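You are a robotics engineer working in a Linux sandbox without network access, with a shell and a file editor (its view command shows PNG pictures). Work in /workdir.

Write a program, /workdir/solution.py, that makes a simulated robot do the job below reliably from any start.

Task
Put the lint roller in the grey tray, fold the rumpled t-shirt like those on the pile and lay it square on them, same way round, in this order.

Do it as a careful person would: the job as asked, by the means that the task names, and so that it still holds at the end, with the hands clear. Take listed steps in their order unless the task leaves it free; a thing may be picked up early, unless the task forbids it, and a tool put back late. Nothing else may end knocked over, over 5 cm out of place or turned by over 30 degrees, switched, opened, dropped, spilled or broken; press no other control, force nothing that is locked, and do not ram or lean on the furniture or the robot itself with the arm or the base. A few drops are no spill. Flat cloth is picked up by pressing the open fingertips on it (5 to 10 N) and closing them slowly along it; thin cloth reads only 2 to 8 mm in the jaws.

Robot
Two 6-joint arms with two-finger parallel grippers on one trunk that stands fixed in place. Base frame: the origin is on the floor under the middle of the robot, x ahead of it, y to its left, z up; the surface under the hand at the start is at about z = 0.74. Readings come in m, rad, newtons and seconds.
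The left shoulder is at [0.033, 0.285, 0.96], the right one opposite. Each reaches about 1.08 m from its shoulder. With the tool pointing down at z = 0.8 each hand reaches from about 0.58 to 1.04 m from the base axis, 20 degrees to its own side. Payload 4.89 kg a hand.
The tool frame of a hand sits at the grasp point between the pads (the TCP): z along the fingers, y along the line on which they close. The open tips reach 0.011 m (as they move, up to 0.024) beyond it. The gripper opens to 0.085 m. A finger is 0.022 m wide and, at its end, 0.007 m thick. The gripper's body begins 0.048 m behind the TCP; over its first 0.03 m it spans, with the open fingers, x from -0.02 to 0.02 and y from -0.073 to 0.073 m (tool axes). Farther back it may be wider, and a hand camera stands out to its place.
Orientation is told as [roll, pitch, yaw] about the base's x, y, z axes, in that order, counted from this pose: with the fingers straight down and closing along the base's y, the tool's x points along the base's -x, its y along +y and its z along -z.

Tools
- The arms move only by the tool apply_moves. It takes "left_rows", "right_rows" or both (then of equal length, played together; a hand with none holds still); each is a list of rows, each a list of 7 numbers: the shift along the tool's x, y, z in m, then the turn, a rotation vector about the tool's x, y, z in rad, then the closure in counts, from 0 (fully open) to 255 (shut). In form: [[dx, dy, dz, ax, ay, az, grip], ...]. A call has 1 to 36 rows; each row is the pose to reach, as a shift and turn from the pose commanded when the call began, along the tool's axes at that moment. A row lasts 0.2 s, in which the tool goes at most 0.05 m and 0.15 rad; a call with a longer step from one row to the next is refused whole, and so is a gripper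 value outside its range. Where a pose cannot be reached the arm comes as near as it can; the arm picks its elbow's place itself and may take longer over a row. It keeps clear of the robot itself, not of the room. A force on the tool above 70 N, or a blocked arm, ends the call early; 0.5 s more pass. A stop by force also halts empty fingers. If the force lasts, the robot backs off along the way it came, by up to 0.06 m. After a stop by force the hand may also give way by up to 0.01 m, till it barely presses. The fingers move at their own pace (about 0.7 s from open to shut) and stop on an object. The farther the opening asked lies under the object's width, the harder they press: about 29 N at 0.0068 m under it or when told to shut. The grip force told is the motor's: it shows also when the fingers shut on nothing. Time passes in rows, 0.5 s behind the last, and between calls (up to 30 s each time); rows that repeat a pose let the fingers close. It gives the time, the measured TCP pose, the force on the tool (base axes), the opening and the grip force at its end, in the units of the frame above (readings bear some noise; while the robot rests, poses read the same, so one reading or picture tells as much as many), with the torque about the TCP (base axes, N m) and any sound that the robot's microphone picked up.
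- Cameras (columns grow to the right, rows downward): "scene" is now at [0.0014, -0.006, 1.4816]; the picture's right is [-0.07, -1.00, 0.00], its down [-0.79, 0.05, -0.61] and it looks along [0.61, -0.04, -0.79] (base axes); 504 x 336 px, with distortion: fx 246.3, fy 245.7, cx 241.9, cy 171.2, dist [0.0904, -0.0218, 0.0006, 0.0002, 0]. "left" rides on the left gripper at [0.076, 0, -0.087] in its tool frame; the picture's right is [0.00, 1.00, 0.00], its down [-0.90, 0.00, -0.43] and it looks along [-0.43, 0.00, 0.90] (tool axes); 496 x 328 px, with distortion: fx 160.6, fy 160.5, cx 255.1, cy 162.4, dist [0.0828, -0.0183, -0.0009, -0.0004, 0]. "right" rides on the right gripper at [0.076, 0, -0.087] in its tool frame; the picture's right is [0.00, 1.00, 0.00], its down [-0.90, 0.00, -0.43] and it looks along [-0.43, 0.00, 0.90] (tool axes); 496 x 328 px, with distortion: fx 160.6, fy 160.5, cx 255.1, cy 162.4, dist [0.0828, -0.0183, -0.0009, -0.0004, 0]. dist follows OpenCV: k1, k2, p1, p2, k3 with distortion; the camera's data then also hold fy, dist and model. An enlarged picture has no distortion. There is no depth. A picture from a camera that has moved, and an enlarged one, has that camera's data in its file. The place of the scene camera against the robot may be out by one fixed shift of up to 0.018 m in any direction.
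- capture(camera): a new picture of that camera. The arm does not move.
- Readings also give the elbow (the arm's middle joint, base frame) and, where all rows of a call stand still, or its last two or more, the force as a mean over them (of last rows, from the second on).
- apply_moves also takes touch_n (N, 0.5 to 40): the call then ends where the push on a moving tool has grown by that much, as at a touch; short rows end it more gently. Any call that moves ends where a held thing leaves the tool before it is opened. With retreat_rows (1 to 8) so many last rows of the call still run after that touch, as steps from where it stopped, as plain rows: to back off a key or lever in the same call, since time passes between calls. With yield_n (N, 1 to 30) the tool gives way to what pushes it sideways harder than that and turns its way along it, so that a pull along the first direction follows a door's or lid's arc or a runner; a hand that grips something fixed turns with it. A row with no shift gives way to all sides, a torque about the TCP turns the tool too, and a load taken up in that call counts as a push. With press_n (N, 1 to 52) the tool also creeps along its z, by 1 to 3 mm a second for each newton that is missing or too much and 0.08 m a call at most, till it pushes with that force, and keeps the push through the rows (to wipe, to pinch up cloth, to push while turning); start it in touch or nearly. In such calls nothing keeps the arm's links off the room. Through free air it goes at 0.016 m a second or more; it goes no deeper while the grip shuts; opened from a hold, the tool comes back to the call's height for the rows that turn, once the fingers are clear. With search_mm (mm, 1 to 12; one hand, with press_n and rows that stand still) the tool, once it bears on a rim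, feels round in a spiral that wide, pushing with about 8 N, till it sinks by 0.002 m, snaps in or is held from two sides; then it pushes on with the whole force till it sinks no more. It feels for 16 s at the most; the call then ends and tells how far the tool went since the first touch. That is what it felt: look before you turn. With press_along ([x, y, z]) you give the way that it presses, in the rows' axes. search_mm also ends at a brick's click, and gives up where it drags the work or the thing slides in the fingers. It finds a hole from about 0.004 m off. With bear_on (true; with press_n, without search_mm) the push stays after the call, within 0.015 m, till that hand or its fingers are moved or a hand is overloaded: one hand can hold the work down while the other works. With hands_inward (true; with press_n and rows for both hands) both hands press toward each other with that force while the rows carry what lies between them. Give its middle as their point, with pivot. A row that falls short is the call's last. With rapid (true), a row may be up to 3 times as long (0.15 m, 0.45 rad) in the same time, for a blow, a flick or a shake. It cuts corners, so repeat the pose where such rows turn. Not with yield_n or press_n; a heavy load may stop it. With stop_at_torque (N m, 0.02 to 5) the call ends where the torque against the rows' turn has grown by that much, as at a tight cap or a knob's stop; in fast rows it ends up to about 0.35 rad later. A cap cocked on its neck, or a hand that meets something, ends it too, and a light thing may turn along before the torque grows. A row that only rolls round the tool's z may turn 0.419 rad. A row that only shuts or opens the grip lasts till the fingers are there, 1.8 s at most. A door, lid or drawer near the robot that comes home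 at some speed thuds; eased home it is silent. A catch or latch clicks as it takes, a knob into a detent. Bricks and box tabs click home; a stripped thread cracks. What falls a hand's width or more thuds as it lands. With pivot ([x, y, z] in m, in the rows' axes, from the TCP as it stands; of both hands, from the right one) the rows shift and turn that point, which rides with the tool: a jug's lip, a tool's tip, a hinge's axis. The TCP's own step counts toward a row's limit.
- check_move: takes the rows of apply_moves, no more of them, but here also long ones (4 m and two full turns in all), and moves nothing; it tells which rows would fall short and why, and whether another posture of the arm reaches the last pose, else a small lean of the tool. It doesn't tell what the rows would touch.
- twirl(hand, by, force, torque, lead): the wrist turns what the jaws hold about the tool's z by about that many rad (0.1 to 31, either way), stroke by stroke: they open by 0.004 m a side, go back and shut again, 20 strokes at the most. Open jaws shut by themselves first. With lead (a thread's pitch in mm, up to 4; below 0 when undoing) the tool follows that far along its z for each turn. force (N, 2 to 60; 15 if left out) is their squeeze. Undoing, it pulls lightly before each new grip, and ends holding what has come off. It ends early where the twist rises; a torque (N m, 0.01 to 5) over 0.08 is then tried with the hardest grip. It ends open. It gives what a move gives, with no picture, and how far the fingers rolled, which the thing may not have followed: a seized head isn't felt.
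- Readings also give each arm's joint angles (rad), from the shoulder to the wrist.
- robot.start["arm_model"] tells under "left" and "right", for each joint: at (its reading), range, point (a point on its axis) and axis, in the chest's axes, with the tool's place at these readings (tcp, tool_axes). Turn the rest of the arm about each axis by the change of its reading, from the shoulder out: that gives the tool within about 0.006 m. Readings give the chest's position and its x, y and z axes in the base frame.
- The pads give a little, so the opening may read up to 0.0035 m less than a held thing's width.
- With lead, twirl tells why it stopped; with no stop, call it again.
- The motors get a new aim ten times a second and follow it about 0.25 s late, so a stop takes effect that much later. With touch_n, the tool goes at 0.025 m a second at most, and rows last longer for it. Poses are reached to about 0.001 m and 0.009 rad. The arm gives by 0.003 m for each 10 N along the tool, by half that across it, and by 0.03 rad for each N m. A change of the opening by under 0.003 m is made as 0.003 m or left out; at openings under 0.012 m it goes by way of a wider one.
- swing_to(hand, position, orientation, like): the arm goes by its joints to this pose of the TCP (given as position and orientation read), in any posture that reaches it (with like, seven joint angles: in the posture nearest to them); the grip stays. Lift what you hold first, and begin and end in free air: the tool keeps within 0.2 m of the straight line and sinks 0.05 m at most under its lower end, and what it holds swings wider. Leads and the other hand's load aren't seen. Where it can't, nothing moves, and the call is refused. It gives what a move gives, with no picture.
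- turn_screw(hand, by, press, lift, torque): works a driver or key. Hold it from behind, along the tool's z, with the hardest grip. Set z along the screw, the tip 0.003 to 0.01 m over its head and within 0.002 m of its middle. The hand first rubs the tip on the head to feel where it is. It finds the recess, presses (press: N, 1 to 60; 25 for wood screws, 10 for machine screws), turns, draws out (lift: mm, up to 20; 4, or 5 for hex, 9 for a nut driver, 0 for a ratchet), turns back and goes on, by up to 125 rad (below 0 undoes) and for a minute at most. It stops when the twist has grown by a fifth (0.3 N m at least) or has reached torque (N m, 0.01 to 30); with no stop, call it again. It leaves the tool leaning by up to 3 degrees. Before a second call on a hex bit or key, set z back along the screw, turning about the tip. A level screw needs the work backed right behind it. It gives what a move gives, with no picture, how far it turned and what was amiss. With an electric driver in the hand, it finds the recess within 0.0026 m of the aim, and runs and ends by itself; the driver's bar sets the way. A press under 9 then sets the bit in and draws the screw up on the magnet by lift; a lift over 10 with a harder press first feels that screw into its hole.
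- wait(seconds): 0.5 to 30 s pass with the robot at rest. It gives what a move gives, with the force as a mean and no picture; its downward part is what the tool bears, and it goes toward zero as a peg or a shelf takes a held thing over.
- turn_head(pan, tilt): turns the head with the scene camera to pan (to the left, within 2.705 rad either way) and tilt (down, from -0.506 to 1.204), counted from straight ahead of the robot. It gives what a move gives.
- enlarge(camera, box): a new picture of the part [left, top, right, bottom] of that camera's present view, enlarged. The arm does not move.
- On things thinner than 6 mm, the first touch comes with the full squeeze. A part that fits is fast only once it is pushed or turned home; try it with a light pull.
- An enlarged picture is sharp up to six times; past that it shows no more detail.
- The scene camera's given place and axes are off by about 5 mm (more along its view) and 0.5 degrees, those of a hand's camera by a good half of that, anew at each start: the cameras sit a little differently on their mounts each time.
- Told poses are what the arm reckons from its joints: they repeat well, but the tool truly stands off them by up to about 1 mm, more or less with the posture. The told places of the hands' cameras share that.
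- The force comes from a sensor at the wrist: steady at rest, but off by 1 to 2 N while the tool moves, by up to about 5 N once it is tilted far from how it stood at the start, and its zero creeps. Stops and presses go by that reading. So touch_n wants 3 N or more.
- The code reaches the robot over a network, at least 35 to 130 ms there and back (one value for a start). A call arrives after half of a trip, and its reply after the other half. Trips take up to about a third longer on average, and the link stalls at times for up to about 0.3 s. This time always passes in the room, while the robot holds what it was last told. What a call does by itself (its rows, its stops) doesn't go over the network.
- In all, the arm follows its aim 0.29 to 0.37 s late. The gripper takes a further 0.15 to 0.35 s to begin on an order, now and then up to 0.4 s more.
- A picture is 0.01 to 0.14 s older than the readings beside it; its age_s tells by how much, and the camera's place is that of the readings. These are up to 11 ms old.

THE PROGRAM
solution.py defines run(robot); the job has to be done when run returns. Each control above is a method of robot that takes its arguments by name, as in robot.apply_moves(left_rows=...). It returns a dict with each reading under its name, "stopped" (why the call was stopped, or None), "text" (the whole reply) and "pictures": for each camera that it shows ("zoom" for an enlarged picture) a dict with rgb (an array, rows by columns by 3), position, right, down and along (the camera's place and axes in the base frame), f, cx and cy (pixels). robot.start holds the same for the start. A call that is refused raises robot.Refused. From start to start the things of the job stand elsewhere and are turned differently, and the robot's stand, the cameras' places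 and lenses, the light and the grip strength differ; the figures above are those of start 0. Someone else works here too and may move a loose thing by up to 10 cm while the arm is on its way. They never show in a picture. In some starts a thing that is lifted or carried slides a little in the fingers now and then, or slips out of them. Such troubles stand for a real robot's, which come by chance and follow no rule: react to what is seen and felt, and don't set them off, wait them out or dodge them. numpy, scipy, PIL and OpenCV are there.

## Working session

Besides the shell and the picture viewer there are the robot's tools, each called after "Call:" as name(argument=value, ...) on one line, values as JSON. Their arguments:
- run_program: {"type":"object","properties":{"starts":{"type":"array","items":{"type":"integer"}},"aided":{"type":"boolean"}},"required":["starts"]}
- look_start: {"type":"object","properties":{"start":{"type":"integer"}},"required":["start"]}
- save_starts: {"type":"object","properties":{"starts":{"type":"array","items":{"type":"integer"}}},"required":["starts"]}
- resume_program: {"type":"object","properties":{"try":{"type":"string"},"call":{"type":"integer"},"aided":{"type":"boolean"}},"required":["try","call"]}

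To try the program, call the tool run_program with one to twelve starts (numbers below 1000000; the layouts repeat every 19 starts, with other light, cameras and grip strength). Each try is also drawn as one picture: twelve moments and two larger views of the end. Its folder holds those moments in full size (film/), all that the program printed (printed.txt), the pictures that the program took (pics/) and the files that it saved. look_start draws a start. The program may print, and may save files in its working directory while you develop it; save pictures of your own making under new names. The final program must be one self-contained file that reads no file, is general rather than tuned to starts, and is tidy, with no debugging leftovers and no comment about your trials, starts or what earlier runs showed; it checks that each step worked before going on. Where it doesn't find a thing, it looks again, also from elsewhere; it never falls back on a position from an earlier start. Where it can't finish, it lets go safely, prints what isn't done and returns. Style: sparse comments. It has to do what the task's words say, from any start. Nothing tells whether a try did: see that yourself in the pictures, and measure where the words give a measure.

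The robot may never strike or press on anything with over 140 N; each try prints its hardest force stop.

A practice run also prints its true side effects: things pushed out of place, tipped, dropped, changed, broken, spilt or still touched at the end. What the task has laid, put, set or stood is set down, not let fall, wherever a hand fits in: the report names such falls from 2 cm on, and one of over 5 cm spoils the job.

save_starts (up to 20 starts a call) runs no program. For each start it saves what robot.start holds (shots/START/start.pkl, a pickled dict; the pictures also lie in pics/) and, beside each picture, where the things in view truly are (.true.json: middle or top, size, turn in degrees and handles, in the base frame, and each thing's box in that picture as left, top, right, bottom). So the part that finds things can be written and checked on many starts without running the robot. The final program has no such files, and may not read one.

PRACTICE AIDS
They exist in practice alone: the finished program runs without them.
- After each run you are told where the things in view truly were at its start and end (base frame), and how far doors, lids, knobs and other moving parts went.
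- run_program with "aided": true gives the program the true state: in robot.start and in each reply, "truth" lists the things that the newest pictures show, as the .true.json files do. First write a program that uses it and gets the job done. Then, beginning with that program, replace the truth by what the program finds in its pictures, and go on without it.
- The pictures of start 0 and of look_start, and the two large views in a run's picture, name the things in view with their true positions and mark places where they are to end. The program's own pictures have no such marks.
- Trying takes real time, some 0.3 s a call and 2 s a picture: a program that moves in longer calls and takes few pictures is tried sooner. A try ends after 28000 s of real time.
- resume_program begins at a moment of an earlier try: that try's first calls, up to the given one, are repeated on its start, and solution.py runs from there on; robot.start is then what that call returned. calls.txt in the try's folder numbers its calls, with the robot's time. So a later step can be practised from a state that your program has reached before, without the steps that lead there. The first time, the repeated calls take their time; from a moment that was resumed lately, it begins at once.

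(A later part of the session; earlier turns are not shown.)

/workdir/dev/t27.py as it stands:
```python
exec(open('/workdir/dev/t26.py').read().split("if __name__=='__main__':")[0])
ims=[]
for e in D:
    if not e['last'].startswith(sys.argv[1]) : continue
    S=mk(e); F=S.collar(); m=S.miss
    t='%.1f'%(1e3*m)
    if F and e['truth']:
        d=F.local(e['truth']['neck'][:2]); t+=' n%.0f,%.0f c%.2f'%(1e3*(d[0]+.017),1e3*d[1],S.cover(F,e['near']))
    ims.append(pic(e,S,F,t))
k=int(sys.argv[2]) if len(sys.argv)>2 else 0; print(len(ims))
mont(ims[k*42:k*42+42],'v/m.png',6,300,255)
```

View /workdir/v/m.png

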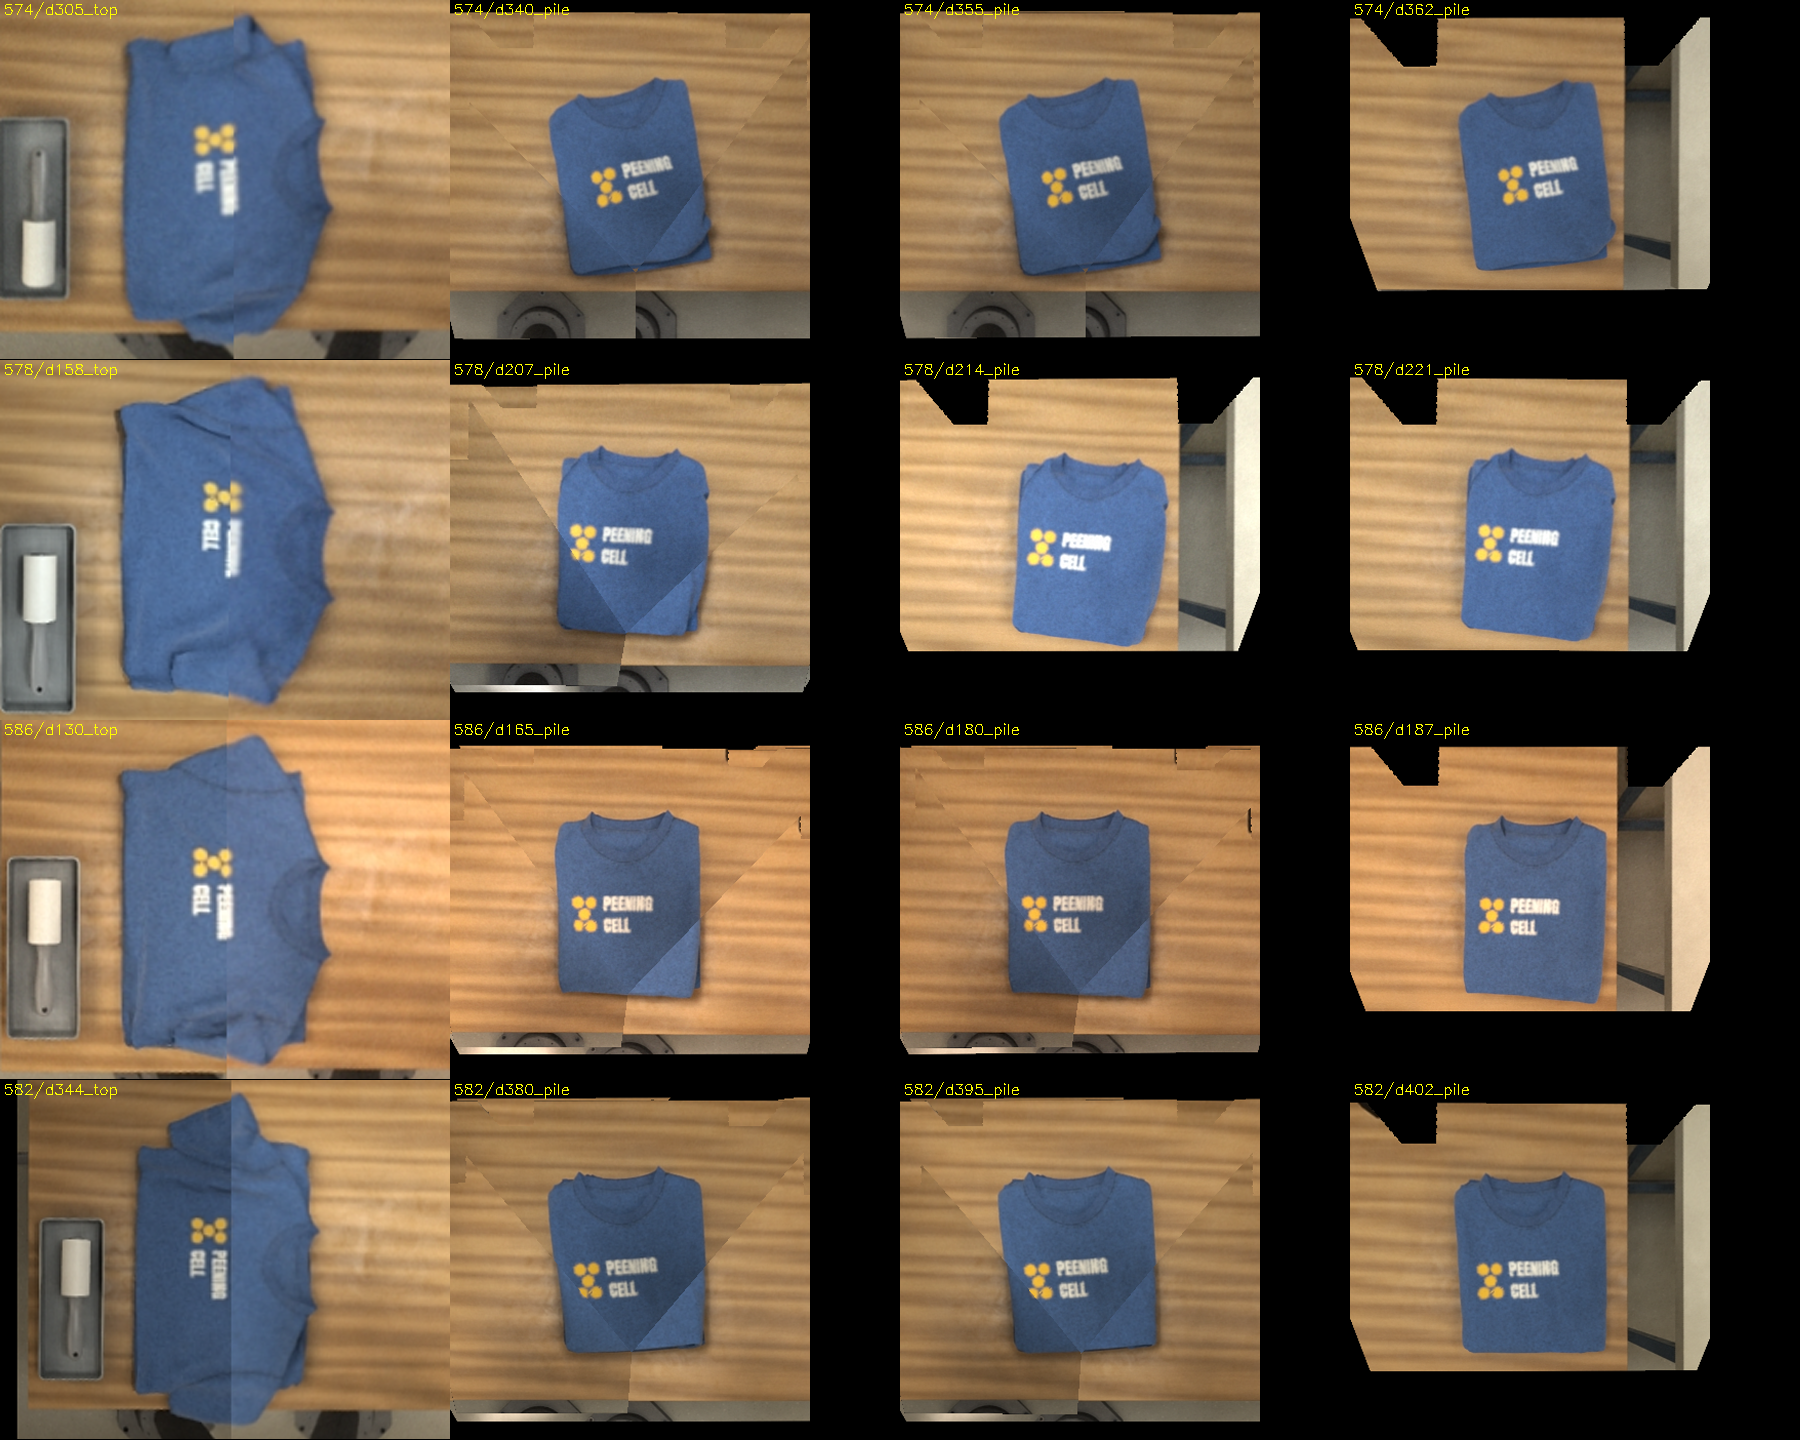

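```bash
cd /workdir && for s in 022_start579:124 022_start579:270 022_start576:248 022_start576:371 020_start199:144 022_start581:245 022_start581:149; do d=${s%:*}; n=${s#*:}; echo == $s; awk -v n=$n '/^[0-9]/{k=$1} k>=n-8 && k<=n-2' runs/$d/log.txt | cut -c1-200; done; ls runs/022_start581/pics | head -30; ls runs/022_start579/pics | grep scene
```

```text
== 022_start579:124
116 apply1 r2106 t178.8 L[0.404 0.665 1.459] F[1.2 -0.9 -0.7] o4.9 R[0.490 0.099 1.455] F[-0.7 1.3 -0.5] o4.6 
# taut 0.567 1.298 9.400 5.500
117 apply1 r2117 t179.7 L[0.404 0.671 1.459] F[0.5 -2.3 -0.6] o4.9 R[0.491 0.092 1.455] F[-0.8 1.8 -0.3] o4.6 
# taut 0.580 2.187 8.700 4.900
118 apply1 r2127 t180.7 L[0.402 0.675 1.459] F[0.9 -2.6 -0.7] o4.9 R[0.492 0.088 1.455] F[-0.7 2.6 -0.4] o3.8 
# taut 0.588 2.754 8.900 5.800
120 apply23 r2218 t186.2 L[0.793 0.726 0.783] F[0.6 0.5 -0.1] o4.9 R[0.870 0.170 0.777] F[-0.1 -0.1 0.5] o3.8 
# hold {left:[4.900 9.200], right:[3.800 5.700]}
121 apply9 r2253 t188.7 L[0.824 0.730 0.883] F[0.0 0.2 -0.1] o30.4 R[0.901 0.176 0.877] F[-0.2 0.3 0.3] o30.1 
122 apply4 r2260 t191.0 L[0.568 0.631 1.159] F[-0.1 0.0 0.3] o85.1 R[0.530 0.211 1.159] F[-0.8 0.1 -0.1] o85.1 
# truth [[[0.814 0.744 0.752] [0.504 0.688 0.742] [0.449 0.206 0.741] [0.845 0.177 0.760]] [0.668 0.144 0.742] 0.750 0.777]
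# state [[0.872 0.310] -165.5 0.000] [0.005 True] True 1
# halved [0.872 0.310] [-165.5 -165.5] 0.150 0.000 [0.000 0.000] [0.200 0.010]
== 022_start579:270
262 apply1 r5198 t418.9 L[0.405 0.651 1.461] F[2.0 -0.6 -1.4] o4.6 R[0.485 0.112 1.456] F[-1.2 -0.2 0.1] o3.5 
# taut 0.535 0.089 6.500 12
263 apply1 r5206 t419.8 L[0.402 0.663 1.460] F[0.5 -2.0 -1.3] o4.6 R[0.487 0.099 1.455] F[-0.7 1.8 0.1] o3.5 
# taut 0.561 1.603 5.600 11.4
264 apply1 r5216 t420.6 L[0.402 0.668 1.460] F[1.5 -2.3 -1.4] o4.6 R[0.488 0.095 1.455] F[-0.7 2.6 0.2] o3.5 
# taut 0.571 2.228 6.000 11.6
266 apply23 r5293 t426.2 L[0.792 0.714 0.782] F[0.7 -0.1 -0.6] o4.6 R[0.870 0.180 0.777] F[-0.1 -0.2 1.3] o3.5 
# hold {left:[4.600 5.400], right:[3.500 11.9]}
267 apply9 r5320 t428.8 L[0.823 0.720 0.883] F[0.8 -0.4 -0.9] o30.4 R[0.900 0.185 0.877] F[-0.1 -0.3 0.5] o30.1 
268 apply4 r5323 t431.1 L[0.567 0.631 1.160] F[0.2 0.1 -0.3] o85.1 R[0.528 0.210 1.159] F[-0.5 -0.4 0.1] o85.1 
# truth [[[0.824 0.742 0.750] [0.503 0.712 0.742] [0.455 0.237 0.742] [0.850 0.182 0.751]] [0.652 0.104 0.742] 0.800 0.771]
# state None [0.006 True] True 2
== 022_start576:248
240 apply1 r5411 t426.0 L[0.326 0.248 1.461] F[-0.2 -1.0 -1.7] o4.7 R[0.363 -0.311 1.460] F[-1.2 1.1 -0.7] o4.5 
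# taut 0.559 1.158 3.000 2.200
241 apply1 r5420 t427.0 L[0.327 0.255 1.460] F[-0.1 -2.3 -1.2] o4.7 R[0.363 -0.318 1.460] F[-0.5 1.9 -0.3] o4.5 
# taut 0.574 2.187 3.700 1.800
242 apply1 r5428 t427.9 L[0.326 0.259 1.460] F[-0.3 -2.4 -1.5] o4.7 R[0.364 -0.322 1.460] F[-0.7 2.2 0.3] o4.5 
# taut 0.582 2.387 3.500 2.100
244 apply22 r5495 t433.2 L[0.820 0.272 0.784] F[0.0 0.3 -0.8] o4.7 R[0.854 -0.272 0.782] F[-0.3 0.1 0.4] o4.5 
# hold {left:[4.700 3.900], right:[4.500 1.700]}
245 apply8 r5520 t435.6 L[0.851 0.274 0.884] F[-0.5 0.0 -1.7] o29.5 R[0.885 -0.270 0.882] F[-0.1 -0.2 0.0] o30.0 
246 apply4 r5525 t438.0 L[0.568 0.181 1.160] F[-0.2 0.1 -0.5] o85.3 R[0.568 -0.240 1.160] F[-0.5 -0.1 0.3] o85.3 
# truth [[[0.836 0.298 0.752] [0.462 0.314 0.742] [0.401 -0.173 0.741] [0.810 -0.266 0.749]] [0.609 -0.293 0.741] 0.810 0.773]
# state None [0.006 True] True 3
== 022_start576:371
363 apply1 r7722 t633.2 L[0.328 0.243 1.460] F[-0.5 -1.4 -0.9] o4.0 R[0.362 -0.302 1.460] F[-0.6 0.9 -0.4] o4.0 
# taut 0.547 1.113 3.000 19.8
364 apply1 r7733 t634.2 L[0.328 0.250 1.460] F[0.5 -1.3 -0.6] o4.0 R[0.362 -0.310 1.460] F[-0.3 1.5 -0.8] o4.0 
# taut 0.563 1.384 3.300 19.9
365 apply1 r7742 t635.1 L[0.327 0.256 1.460] F[0.1 -2.4 -1.5] o4.0 R[0.362 -0.316 1.460] F[-1.0 2.1 -0.4] o4.0 
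# taut 0.575 2.242 2.700 19.7
367 apply22 r7827 t640.5 L[0.820 0.268 0.782] F[0.4 0.3 0.0] o3.5 R[0.853 -0.269 0.783] F[-0.4 -0.5 1.0] o4.0 
# hold {left:[3.500 2.500], right:[4.000 20.3]}
368 apply8 r7850 t642.8 L[0.851 0.270 0.882] F[0.4 -0.1 -1.5] o30.5 R[0.884 -0.266 0.882] F[-0.5 0.0 -0.1] o30.0 
369 apply4 r7855 t645.3 L[0.567 0.183 1.158] F[-0.4 -0.2 -0.5] o85.3 R[0.569 -0.238 1.159] F[-1.1 0.2 0.2] o85.3 
# truth [[[0.846 0.278 0.752] [0.503 0.274 0.742] [0.380 -0.199 0.741] [0.812 -0.283 0.752]] [0.612 -0.359 0.742] 0.800 0.775]
# state [[0.605 -0.364] -92.44 0.872] [0.002 True] True 1
# halved [0.605 -0.364] [-92.44 -96.32] 0.631 0.004 [0.191 0.211] [-0.180 0.019]
# turn 0.200 [0.000 0.000] [0.090 -0.031]
== 020_start199:144
136 apply1 r4128 t247.4 L[0.404 0.619 1.461] F[0.4 -0.5 0.1] o4.9 R[0.489 0.059 1.458] F[-0.5 0.9 -0.9] o3.6 
# taut 0.559 0.468 6.300 37.9
137 apply1 r4140 t248.3 L[0.401 0.629 1.460] F[1.0 -1.6 -0.7] o4.9 R[0.490 0.048 1.457] F[-0.3 1.8 -1.0] o3.6 
# taut 0.582 1.488 6.500 37.8
138 apply1 r4150 t249.2 L[0.400 0.635 1.460] F[0.3 -2.7 -0.6] o4.9 R[0.491 0.043 1.457] F[-0.5 3.4 -1.2] o3.6 
# taut 0.593 2.779 6.300 37.6
140 apply23 r4236 t254.6 L[0.821 0.689 0.781] F[-0.2 0.3 0.7] o4.9 R[0.900 0.131 0.777] F[-0.2 0.4 0.2] o3.6 
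# hold {left:[4.900 6.100], right:[3.600 38.3]}
141 apply9 r4270 t257.3 L[0.851 0.694 0.882] F[0.2 0.0 0.5] o30.1 R[0.932 0.136 0.877] F[0.0 0.6 -0.3] o29.5 
142 apply4 r4272 t259.0 L[0.598 0.567 1.160] F[0.2 0.5 0.9] o85.1 R[0.579 0.147 1.161] F[0.9 0.0 -0.4] o85.1 
# truth [[[0.851 0.701 0.762] [0.487 0.662 0.742] [0.455 0.156 0.741] [0.874 0.133 0.749]] [0.688 0.049 0.743] 0.830 0.770]
# state None [0.005 True] True 1
== 022_start581:245
237 apply1 r5246 t414.6 L[0.476 0.195 1.460] F[0.0 -1.7 -0.4] o4.9 R[0.511 -0.352 1.459] F[0.0 1.5 -0.5] o4.3 
# taut 0.547 1.297 8.600 4.800
238 apply1 r5256 t415.5 L[0.475 0.201 1.460] F[0.6 -2.6 -0.3] o4.9 R[0.511 -0.358 1.460] F[0.3 2.1 -1.0] o4.3 
# taut 0.560 2.055 8.600 4.400
239 apply1 r5266 t416.5 L[0.475 0.205 1.460] F[0.2 -3.3 -0.5] o4.9 R[0.511 -0.362 1.459] F[0.0 3.4 -0.5] o4.3 
# taut 0.568 3.050 8.500 4.600
241 apply26 r5350 t422.6 L[0.944 0.218 0.782] F[0.4 0.1 0.4] o4.9 R[0.972 -0.312 0.780] F[-0.1 -0.6 0.5] o4.3 
# hold {left:[4.900 8.900], right:[4.300 4.500]}
242 apply8 r5375 t424.9 L[0.976 0.220 0.882] F[-0.1 -0.3 0.5] o29.9 R[1.005 -0.311 0.879] F[0.1 -0.3 0.2] o30.4 
243 apply4 r5377 t427.4 L[0.693 0.131 1.159] F[-0.4 0.1 0.0] o85.3 R[0.694 -0.290 1.160] F[-0.1 -0.1 0.2] o85.3 
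# truth [[[0.968 0.219 0.757] [0.627 0.241 0.742] [0.405 -0.248 0.711] [0.926 -0.319 0.754]] [0.729 -0.381 0.742] 0.880 0.767]
# state [[0.888 -0.377] -77.83 0.787] [0.005 True] True 3
# halved [0.888 -0.377] [-77.83 -120.9] 0.598 0.101 [0.000 0.000] [-0.068 -0.195]
# turn 0.200 [-0.005 -0.016] [0.070 0.029]
== 022_start581:149
141 apply1 r3299 t251.5 L[0.508 0.206 1.460] F[-0.3 -0.6 -0.4] o4.3 R[0.477 -0.342 1.460] F[-0.1 0.3 -0.7] o3.2 
# taut 0.547 0.240 8.400 6.000
142 apply1 r3310 t252.4 L[0.510 0.218 1.459] F[-0.7 -2.1 -0.3] o4.3 R[0.476 -0.355 1.459] F[0.2 1.4 -0.3] o3.2 
# taut 0.573 1.560 8.400 6.300
143 apply1 r3321 t253.4 L[0.509 0.223 1.459] F[-0.2 -3.0 -0.4] o4.3 R[0.476 -0.360 1.460] F[0.0 2.8 -0.1] o3.2 
# taut 0.584 2.685 8.900 6.200
145 apply26 r3432 t259.7 L[0.974 0.175 0.782] F[-0.4 -0.3 0.4] o4.3 R[0.944 -0.370 0.781] F[-0.1 -1.1 0.0] o3.2 
# hold {left:[4.300 8.200], right:[3.200 6.100]}
146 apply8 r3480 t262.2 L[1.006 0.174 0.882] F[0.0 -0.1 0.6] o29.6 R[0.976 -0.373 0.881] F[0.2 0.0 0.3] o29.6 
147 apply4 r3484 t264.7 L[0.693 0.141 1.159] F[-0.3 -0.1 0.3] o84.7 R[0.693 -0.278 1.159] F[0.2 -0.4 0.0] o85.3 
# truth [[[0.507 -0.364 0.742] [0.950 -0.382 0.745] [0.946 0.187 0.756] [0.392 0.130 0.728]] [0.738 0.268 0.742] 0.930 0.771]
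# state [[0.509 -0.123] 3.969 0.000] [0.005 True] True 4
# halved [0.509 -0.123] [3.969 3.969] 0.150 0.000 [0.000 0.000] [0.197 0.209]
000_left.json
000_left.png
000_right.json
000_right.png
000_scene.json
000_scene.png
002_left.json
002_left.png
003_right.json
003_right.png
010_right.json
010_right.png
011_zoom.json
011_zoom.png
013_left.json
013_left.png
014_left.json
014_left.png
015_right.json
015_right.png
019_right.json
019_right.png
030_left.json
030_left.png
039_left.json
039_left.png
041_left.json
041_left.png
042_right.json
042_right.png
000_scene.json
000_scene.png
083_scene.json
083_scene.png
112_scene.json
112_scene.png
143_scene.json
143_scene.png
181_scene.json
181_scene.png
217_scene.json
217_scene.png
255_scene.json
255_scene.png
281_scene.json
281_scene.png
302_scene.json
302_scene.png
335_scene.json
335_scene.png
355_scene.json
355_scene.png
375_scene.json
375_scene.png
407_scene.json
407_scene.png
433_scene.json
433_scene.png
452_scene.json
452_scene.png
486_scene.json
486_scene.png
508_scene.json
508_scene.png
```

```bash
cd /workdir && sed -i "s/if not e\['last'\].startswith(sys.argv\[1\]) : continue/if not re.match(sys.argv[1],e['last']) : continue/; s/^ims=\[\]/import re; ims=[]/" dev/t27.py && python3 dev/t27.py 'turn0.2(\D|$)|turn0.25|turn0.33|halve'; grep -E "^# (pile|push|tray )" runs/022_start579/log.txt | cut -c1-120 | head
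```

```text
54
# pile [0.640 -0.086] 0.353 0.276 1.420 0.779 [-0.018 0.031] 74 [[[0.645 -0.085 0.769] -88] [[0.662 -0.079 0.749] -91]]
# tray [[0.586 0.746] 0.300 0.126 0.000] None
# tray [[0.586 0.734] 0.300 0.150 0.000] [[0.656 0.741] 0.105 0.045 0.000]
# tray gap 0.004
# tray [[0.584 0.929] 0.297 0.132 0.000] [[0.653 0.929] 0.105 0.048 0.000]
# push 0.071 -0.025 0.000 0.085
# pile [0.640 -0.086] 0.353 0.275 1.407 0.779 [-0.019 0.031] 73.92 [[[0.645 -0.085 0.769] -88] [[0.662 -0.079 0.749] -91
# tray [[0.586 0.923] 0.300 0.144 0.000] [[0.656 0.926] 0.105 0.048 0.000]
# tray gap 0.004
# tray [[0.584 0.729] 0.297 0.153 0.000] [[0.656 0.738] 0.105 0.045 0.000]
```

View /workdir/v/m.png

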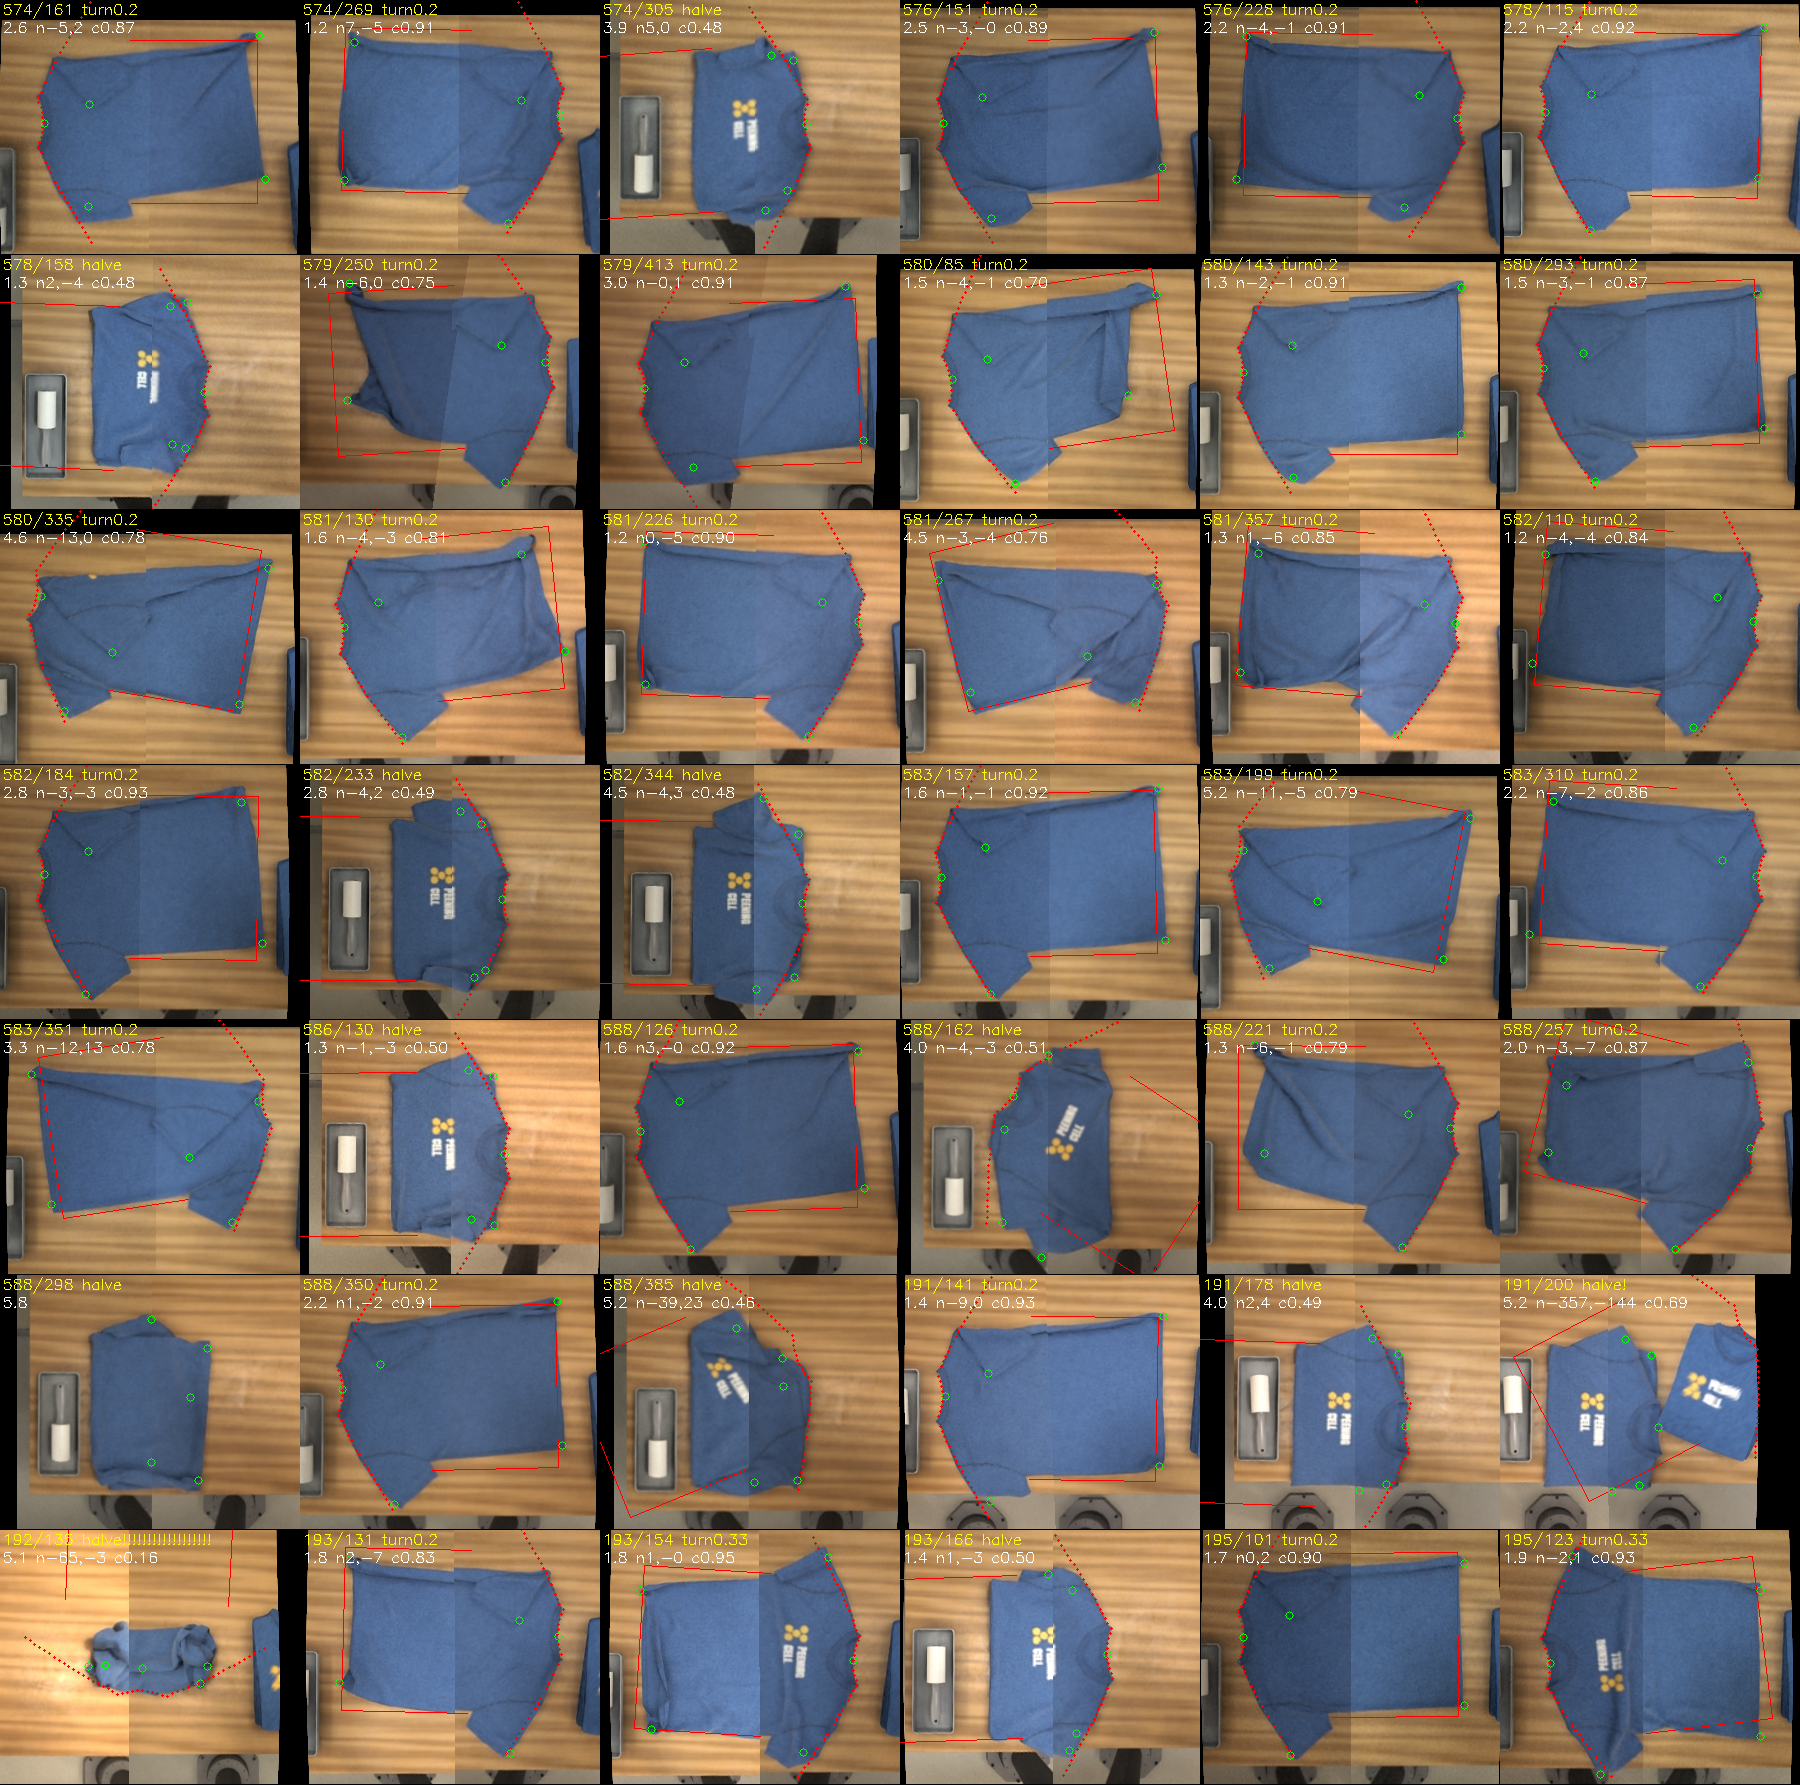

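```bash
cd /workdir && grep -A7 "^# push" runs/022_start579/log.txt | cut -c1-250 | head -12; grep -A7 "^# push" runs/022_start572/log.txt | cut -c1-250 | head -9; grep -B1 -A7 "^# push 0.019" runs/022_start578/log.txt | cut -c1-200; python3 dev/t27.py 'shake'
```

```text
# push 0.071 -0.025 0.000 0.085
31 apply8 r91 t48.0 L[0.450 0.896 1.141] F[-0.6 -0.1 0.3] o85.1 R[0.645 0.094 0.799] F[0.0 0.1 0.3] o85.1 
32 apply2 r95 t51.0 R[0.645 0.093 0.751] F[-0.8 0.2 1.5] o85.1 stopped in row 2 (right hand): the force on the tool changed by as much as was asked; the commanded 
33 apply4 r96 t52.4 R[0.645 0.137 0.903] F[0.1 0.2 0.1] o85.1 
34 apply6 r98 t54.3 R[0.651 -0.086 1.160] F[0.2 -0.5 -0.5] o85.1 
# pile [0.640 -0.086] 0.353 0.275 1.407 0.779 [-0.019 0.031] 73.92 [[[0.645 -0.085 0.769] -88] [[0.662 -0.079 0.749] -91]]
37 apply6 r103 t57.4 L[0.570 0.670 1.160] F[0.2 0.0 0.2] o85.1 R[0.495 0.249 1.161] F[-0.2 -0.3 -0.1] o85.1 
# truth [[[0.425 0.468 0.742] [0.563 0.458 0.741] [0.488 0.353 0.743] [0.488 0.510 0.741]] [0.705 0.445 0.749] 0.130 0.878]
# push 0.036 -0.023 0.000 0.085
31 apply8 r102 t49.3 L[0.449 0.844 1.140] F[-0.1 0.6 0.0] o85.1 R[0.677 0.016 0.806] F[0.3 0.4 0.7] o85.1 
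32 apply2 r105 t52.1 R[0.678 0.017 0.755] F[0.1 0.6 0.6] o85.1 
33 apply5 r108 t53.8 R[0.678 -0.050 0.755] F[0.3 1.2 0.5] o85.1 
34 apply4 r110 t55.3 R[0.677 -0.011 0.905] F[-0.6 0.5 -0.2] o85.1 
35 apply6 r112 t57.2 R[0.679 -0.201 1.160] F[0.0 1.1 0.0] o85.1 
# pile [0.673 -0.208] 0.349 0.278 2.217 0.779 [-0.018 0.031] 75.2 [[[0.675 -0.208 0.769] -87] [[0.691 -0.201 0.749] -90]]
38 apply6 r118 t60.4 L[0.623 0.578 1.160] F[0.3 0.1 0.0] o85.1 R[0.587 0.158 1.160] F[0.3 -0.3 0.1] o85.1 
--
# pile [0.504 -0.606] 0.358 0.280 -5.392 0.795 [-0.005 0.046] 73.56 [[[0.509 -0.594 0.769] -94] [[0.527 -0.600 0.749] -95]]
# push 0.019 0.300 0.000 0.085
215 apply7 r4248 t335.7 L[0.450 0.450 1.139] F[-0.3 0.2 0.2] o85.1 R[0.461 -0.791 0.808] F[-0.2 0.5 0.9] o85.1 
216 apply2 r4251 t338.3 R[0.461 -0.790 0.756] F[0.3 0.0 0.5] o85.1 
217 apply5 r4268 t340.1 R[0.470 -0.742 0.756] F[-0.3 -3.3 1.0] o85.1 
218 apply4 r4289 t341.6 R[0.468 -0.780 0.906] F[0.0 0.1 0.5] o85.1 
219 apply5 r4291 t343.3 R[0.521 -0.589 1.161] F[-0.5 0.1 0.8] o85.1 
# pile [0.505 -0.601] 0.357 0.278 -5.052 0.795 [-0.005 0.046] 73.56 [[[0.510 -0.590 0.769] -93] [[0.527 -0.598 0.749] -95]]
222 apply1 r4294 t344.4 R[0.449 -0.652 1.141] F[-0.5 -0.3 0.3] o85.1 
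67
```

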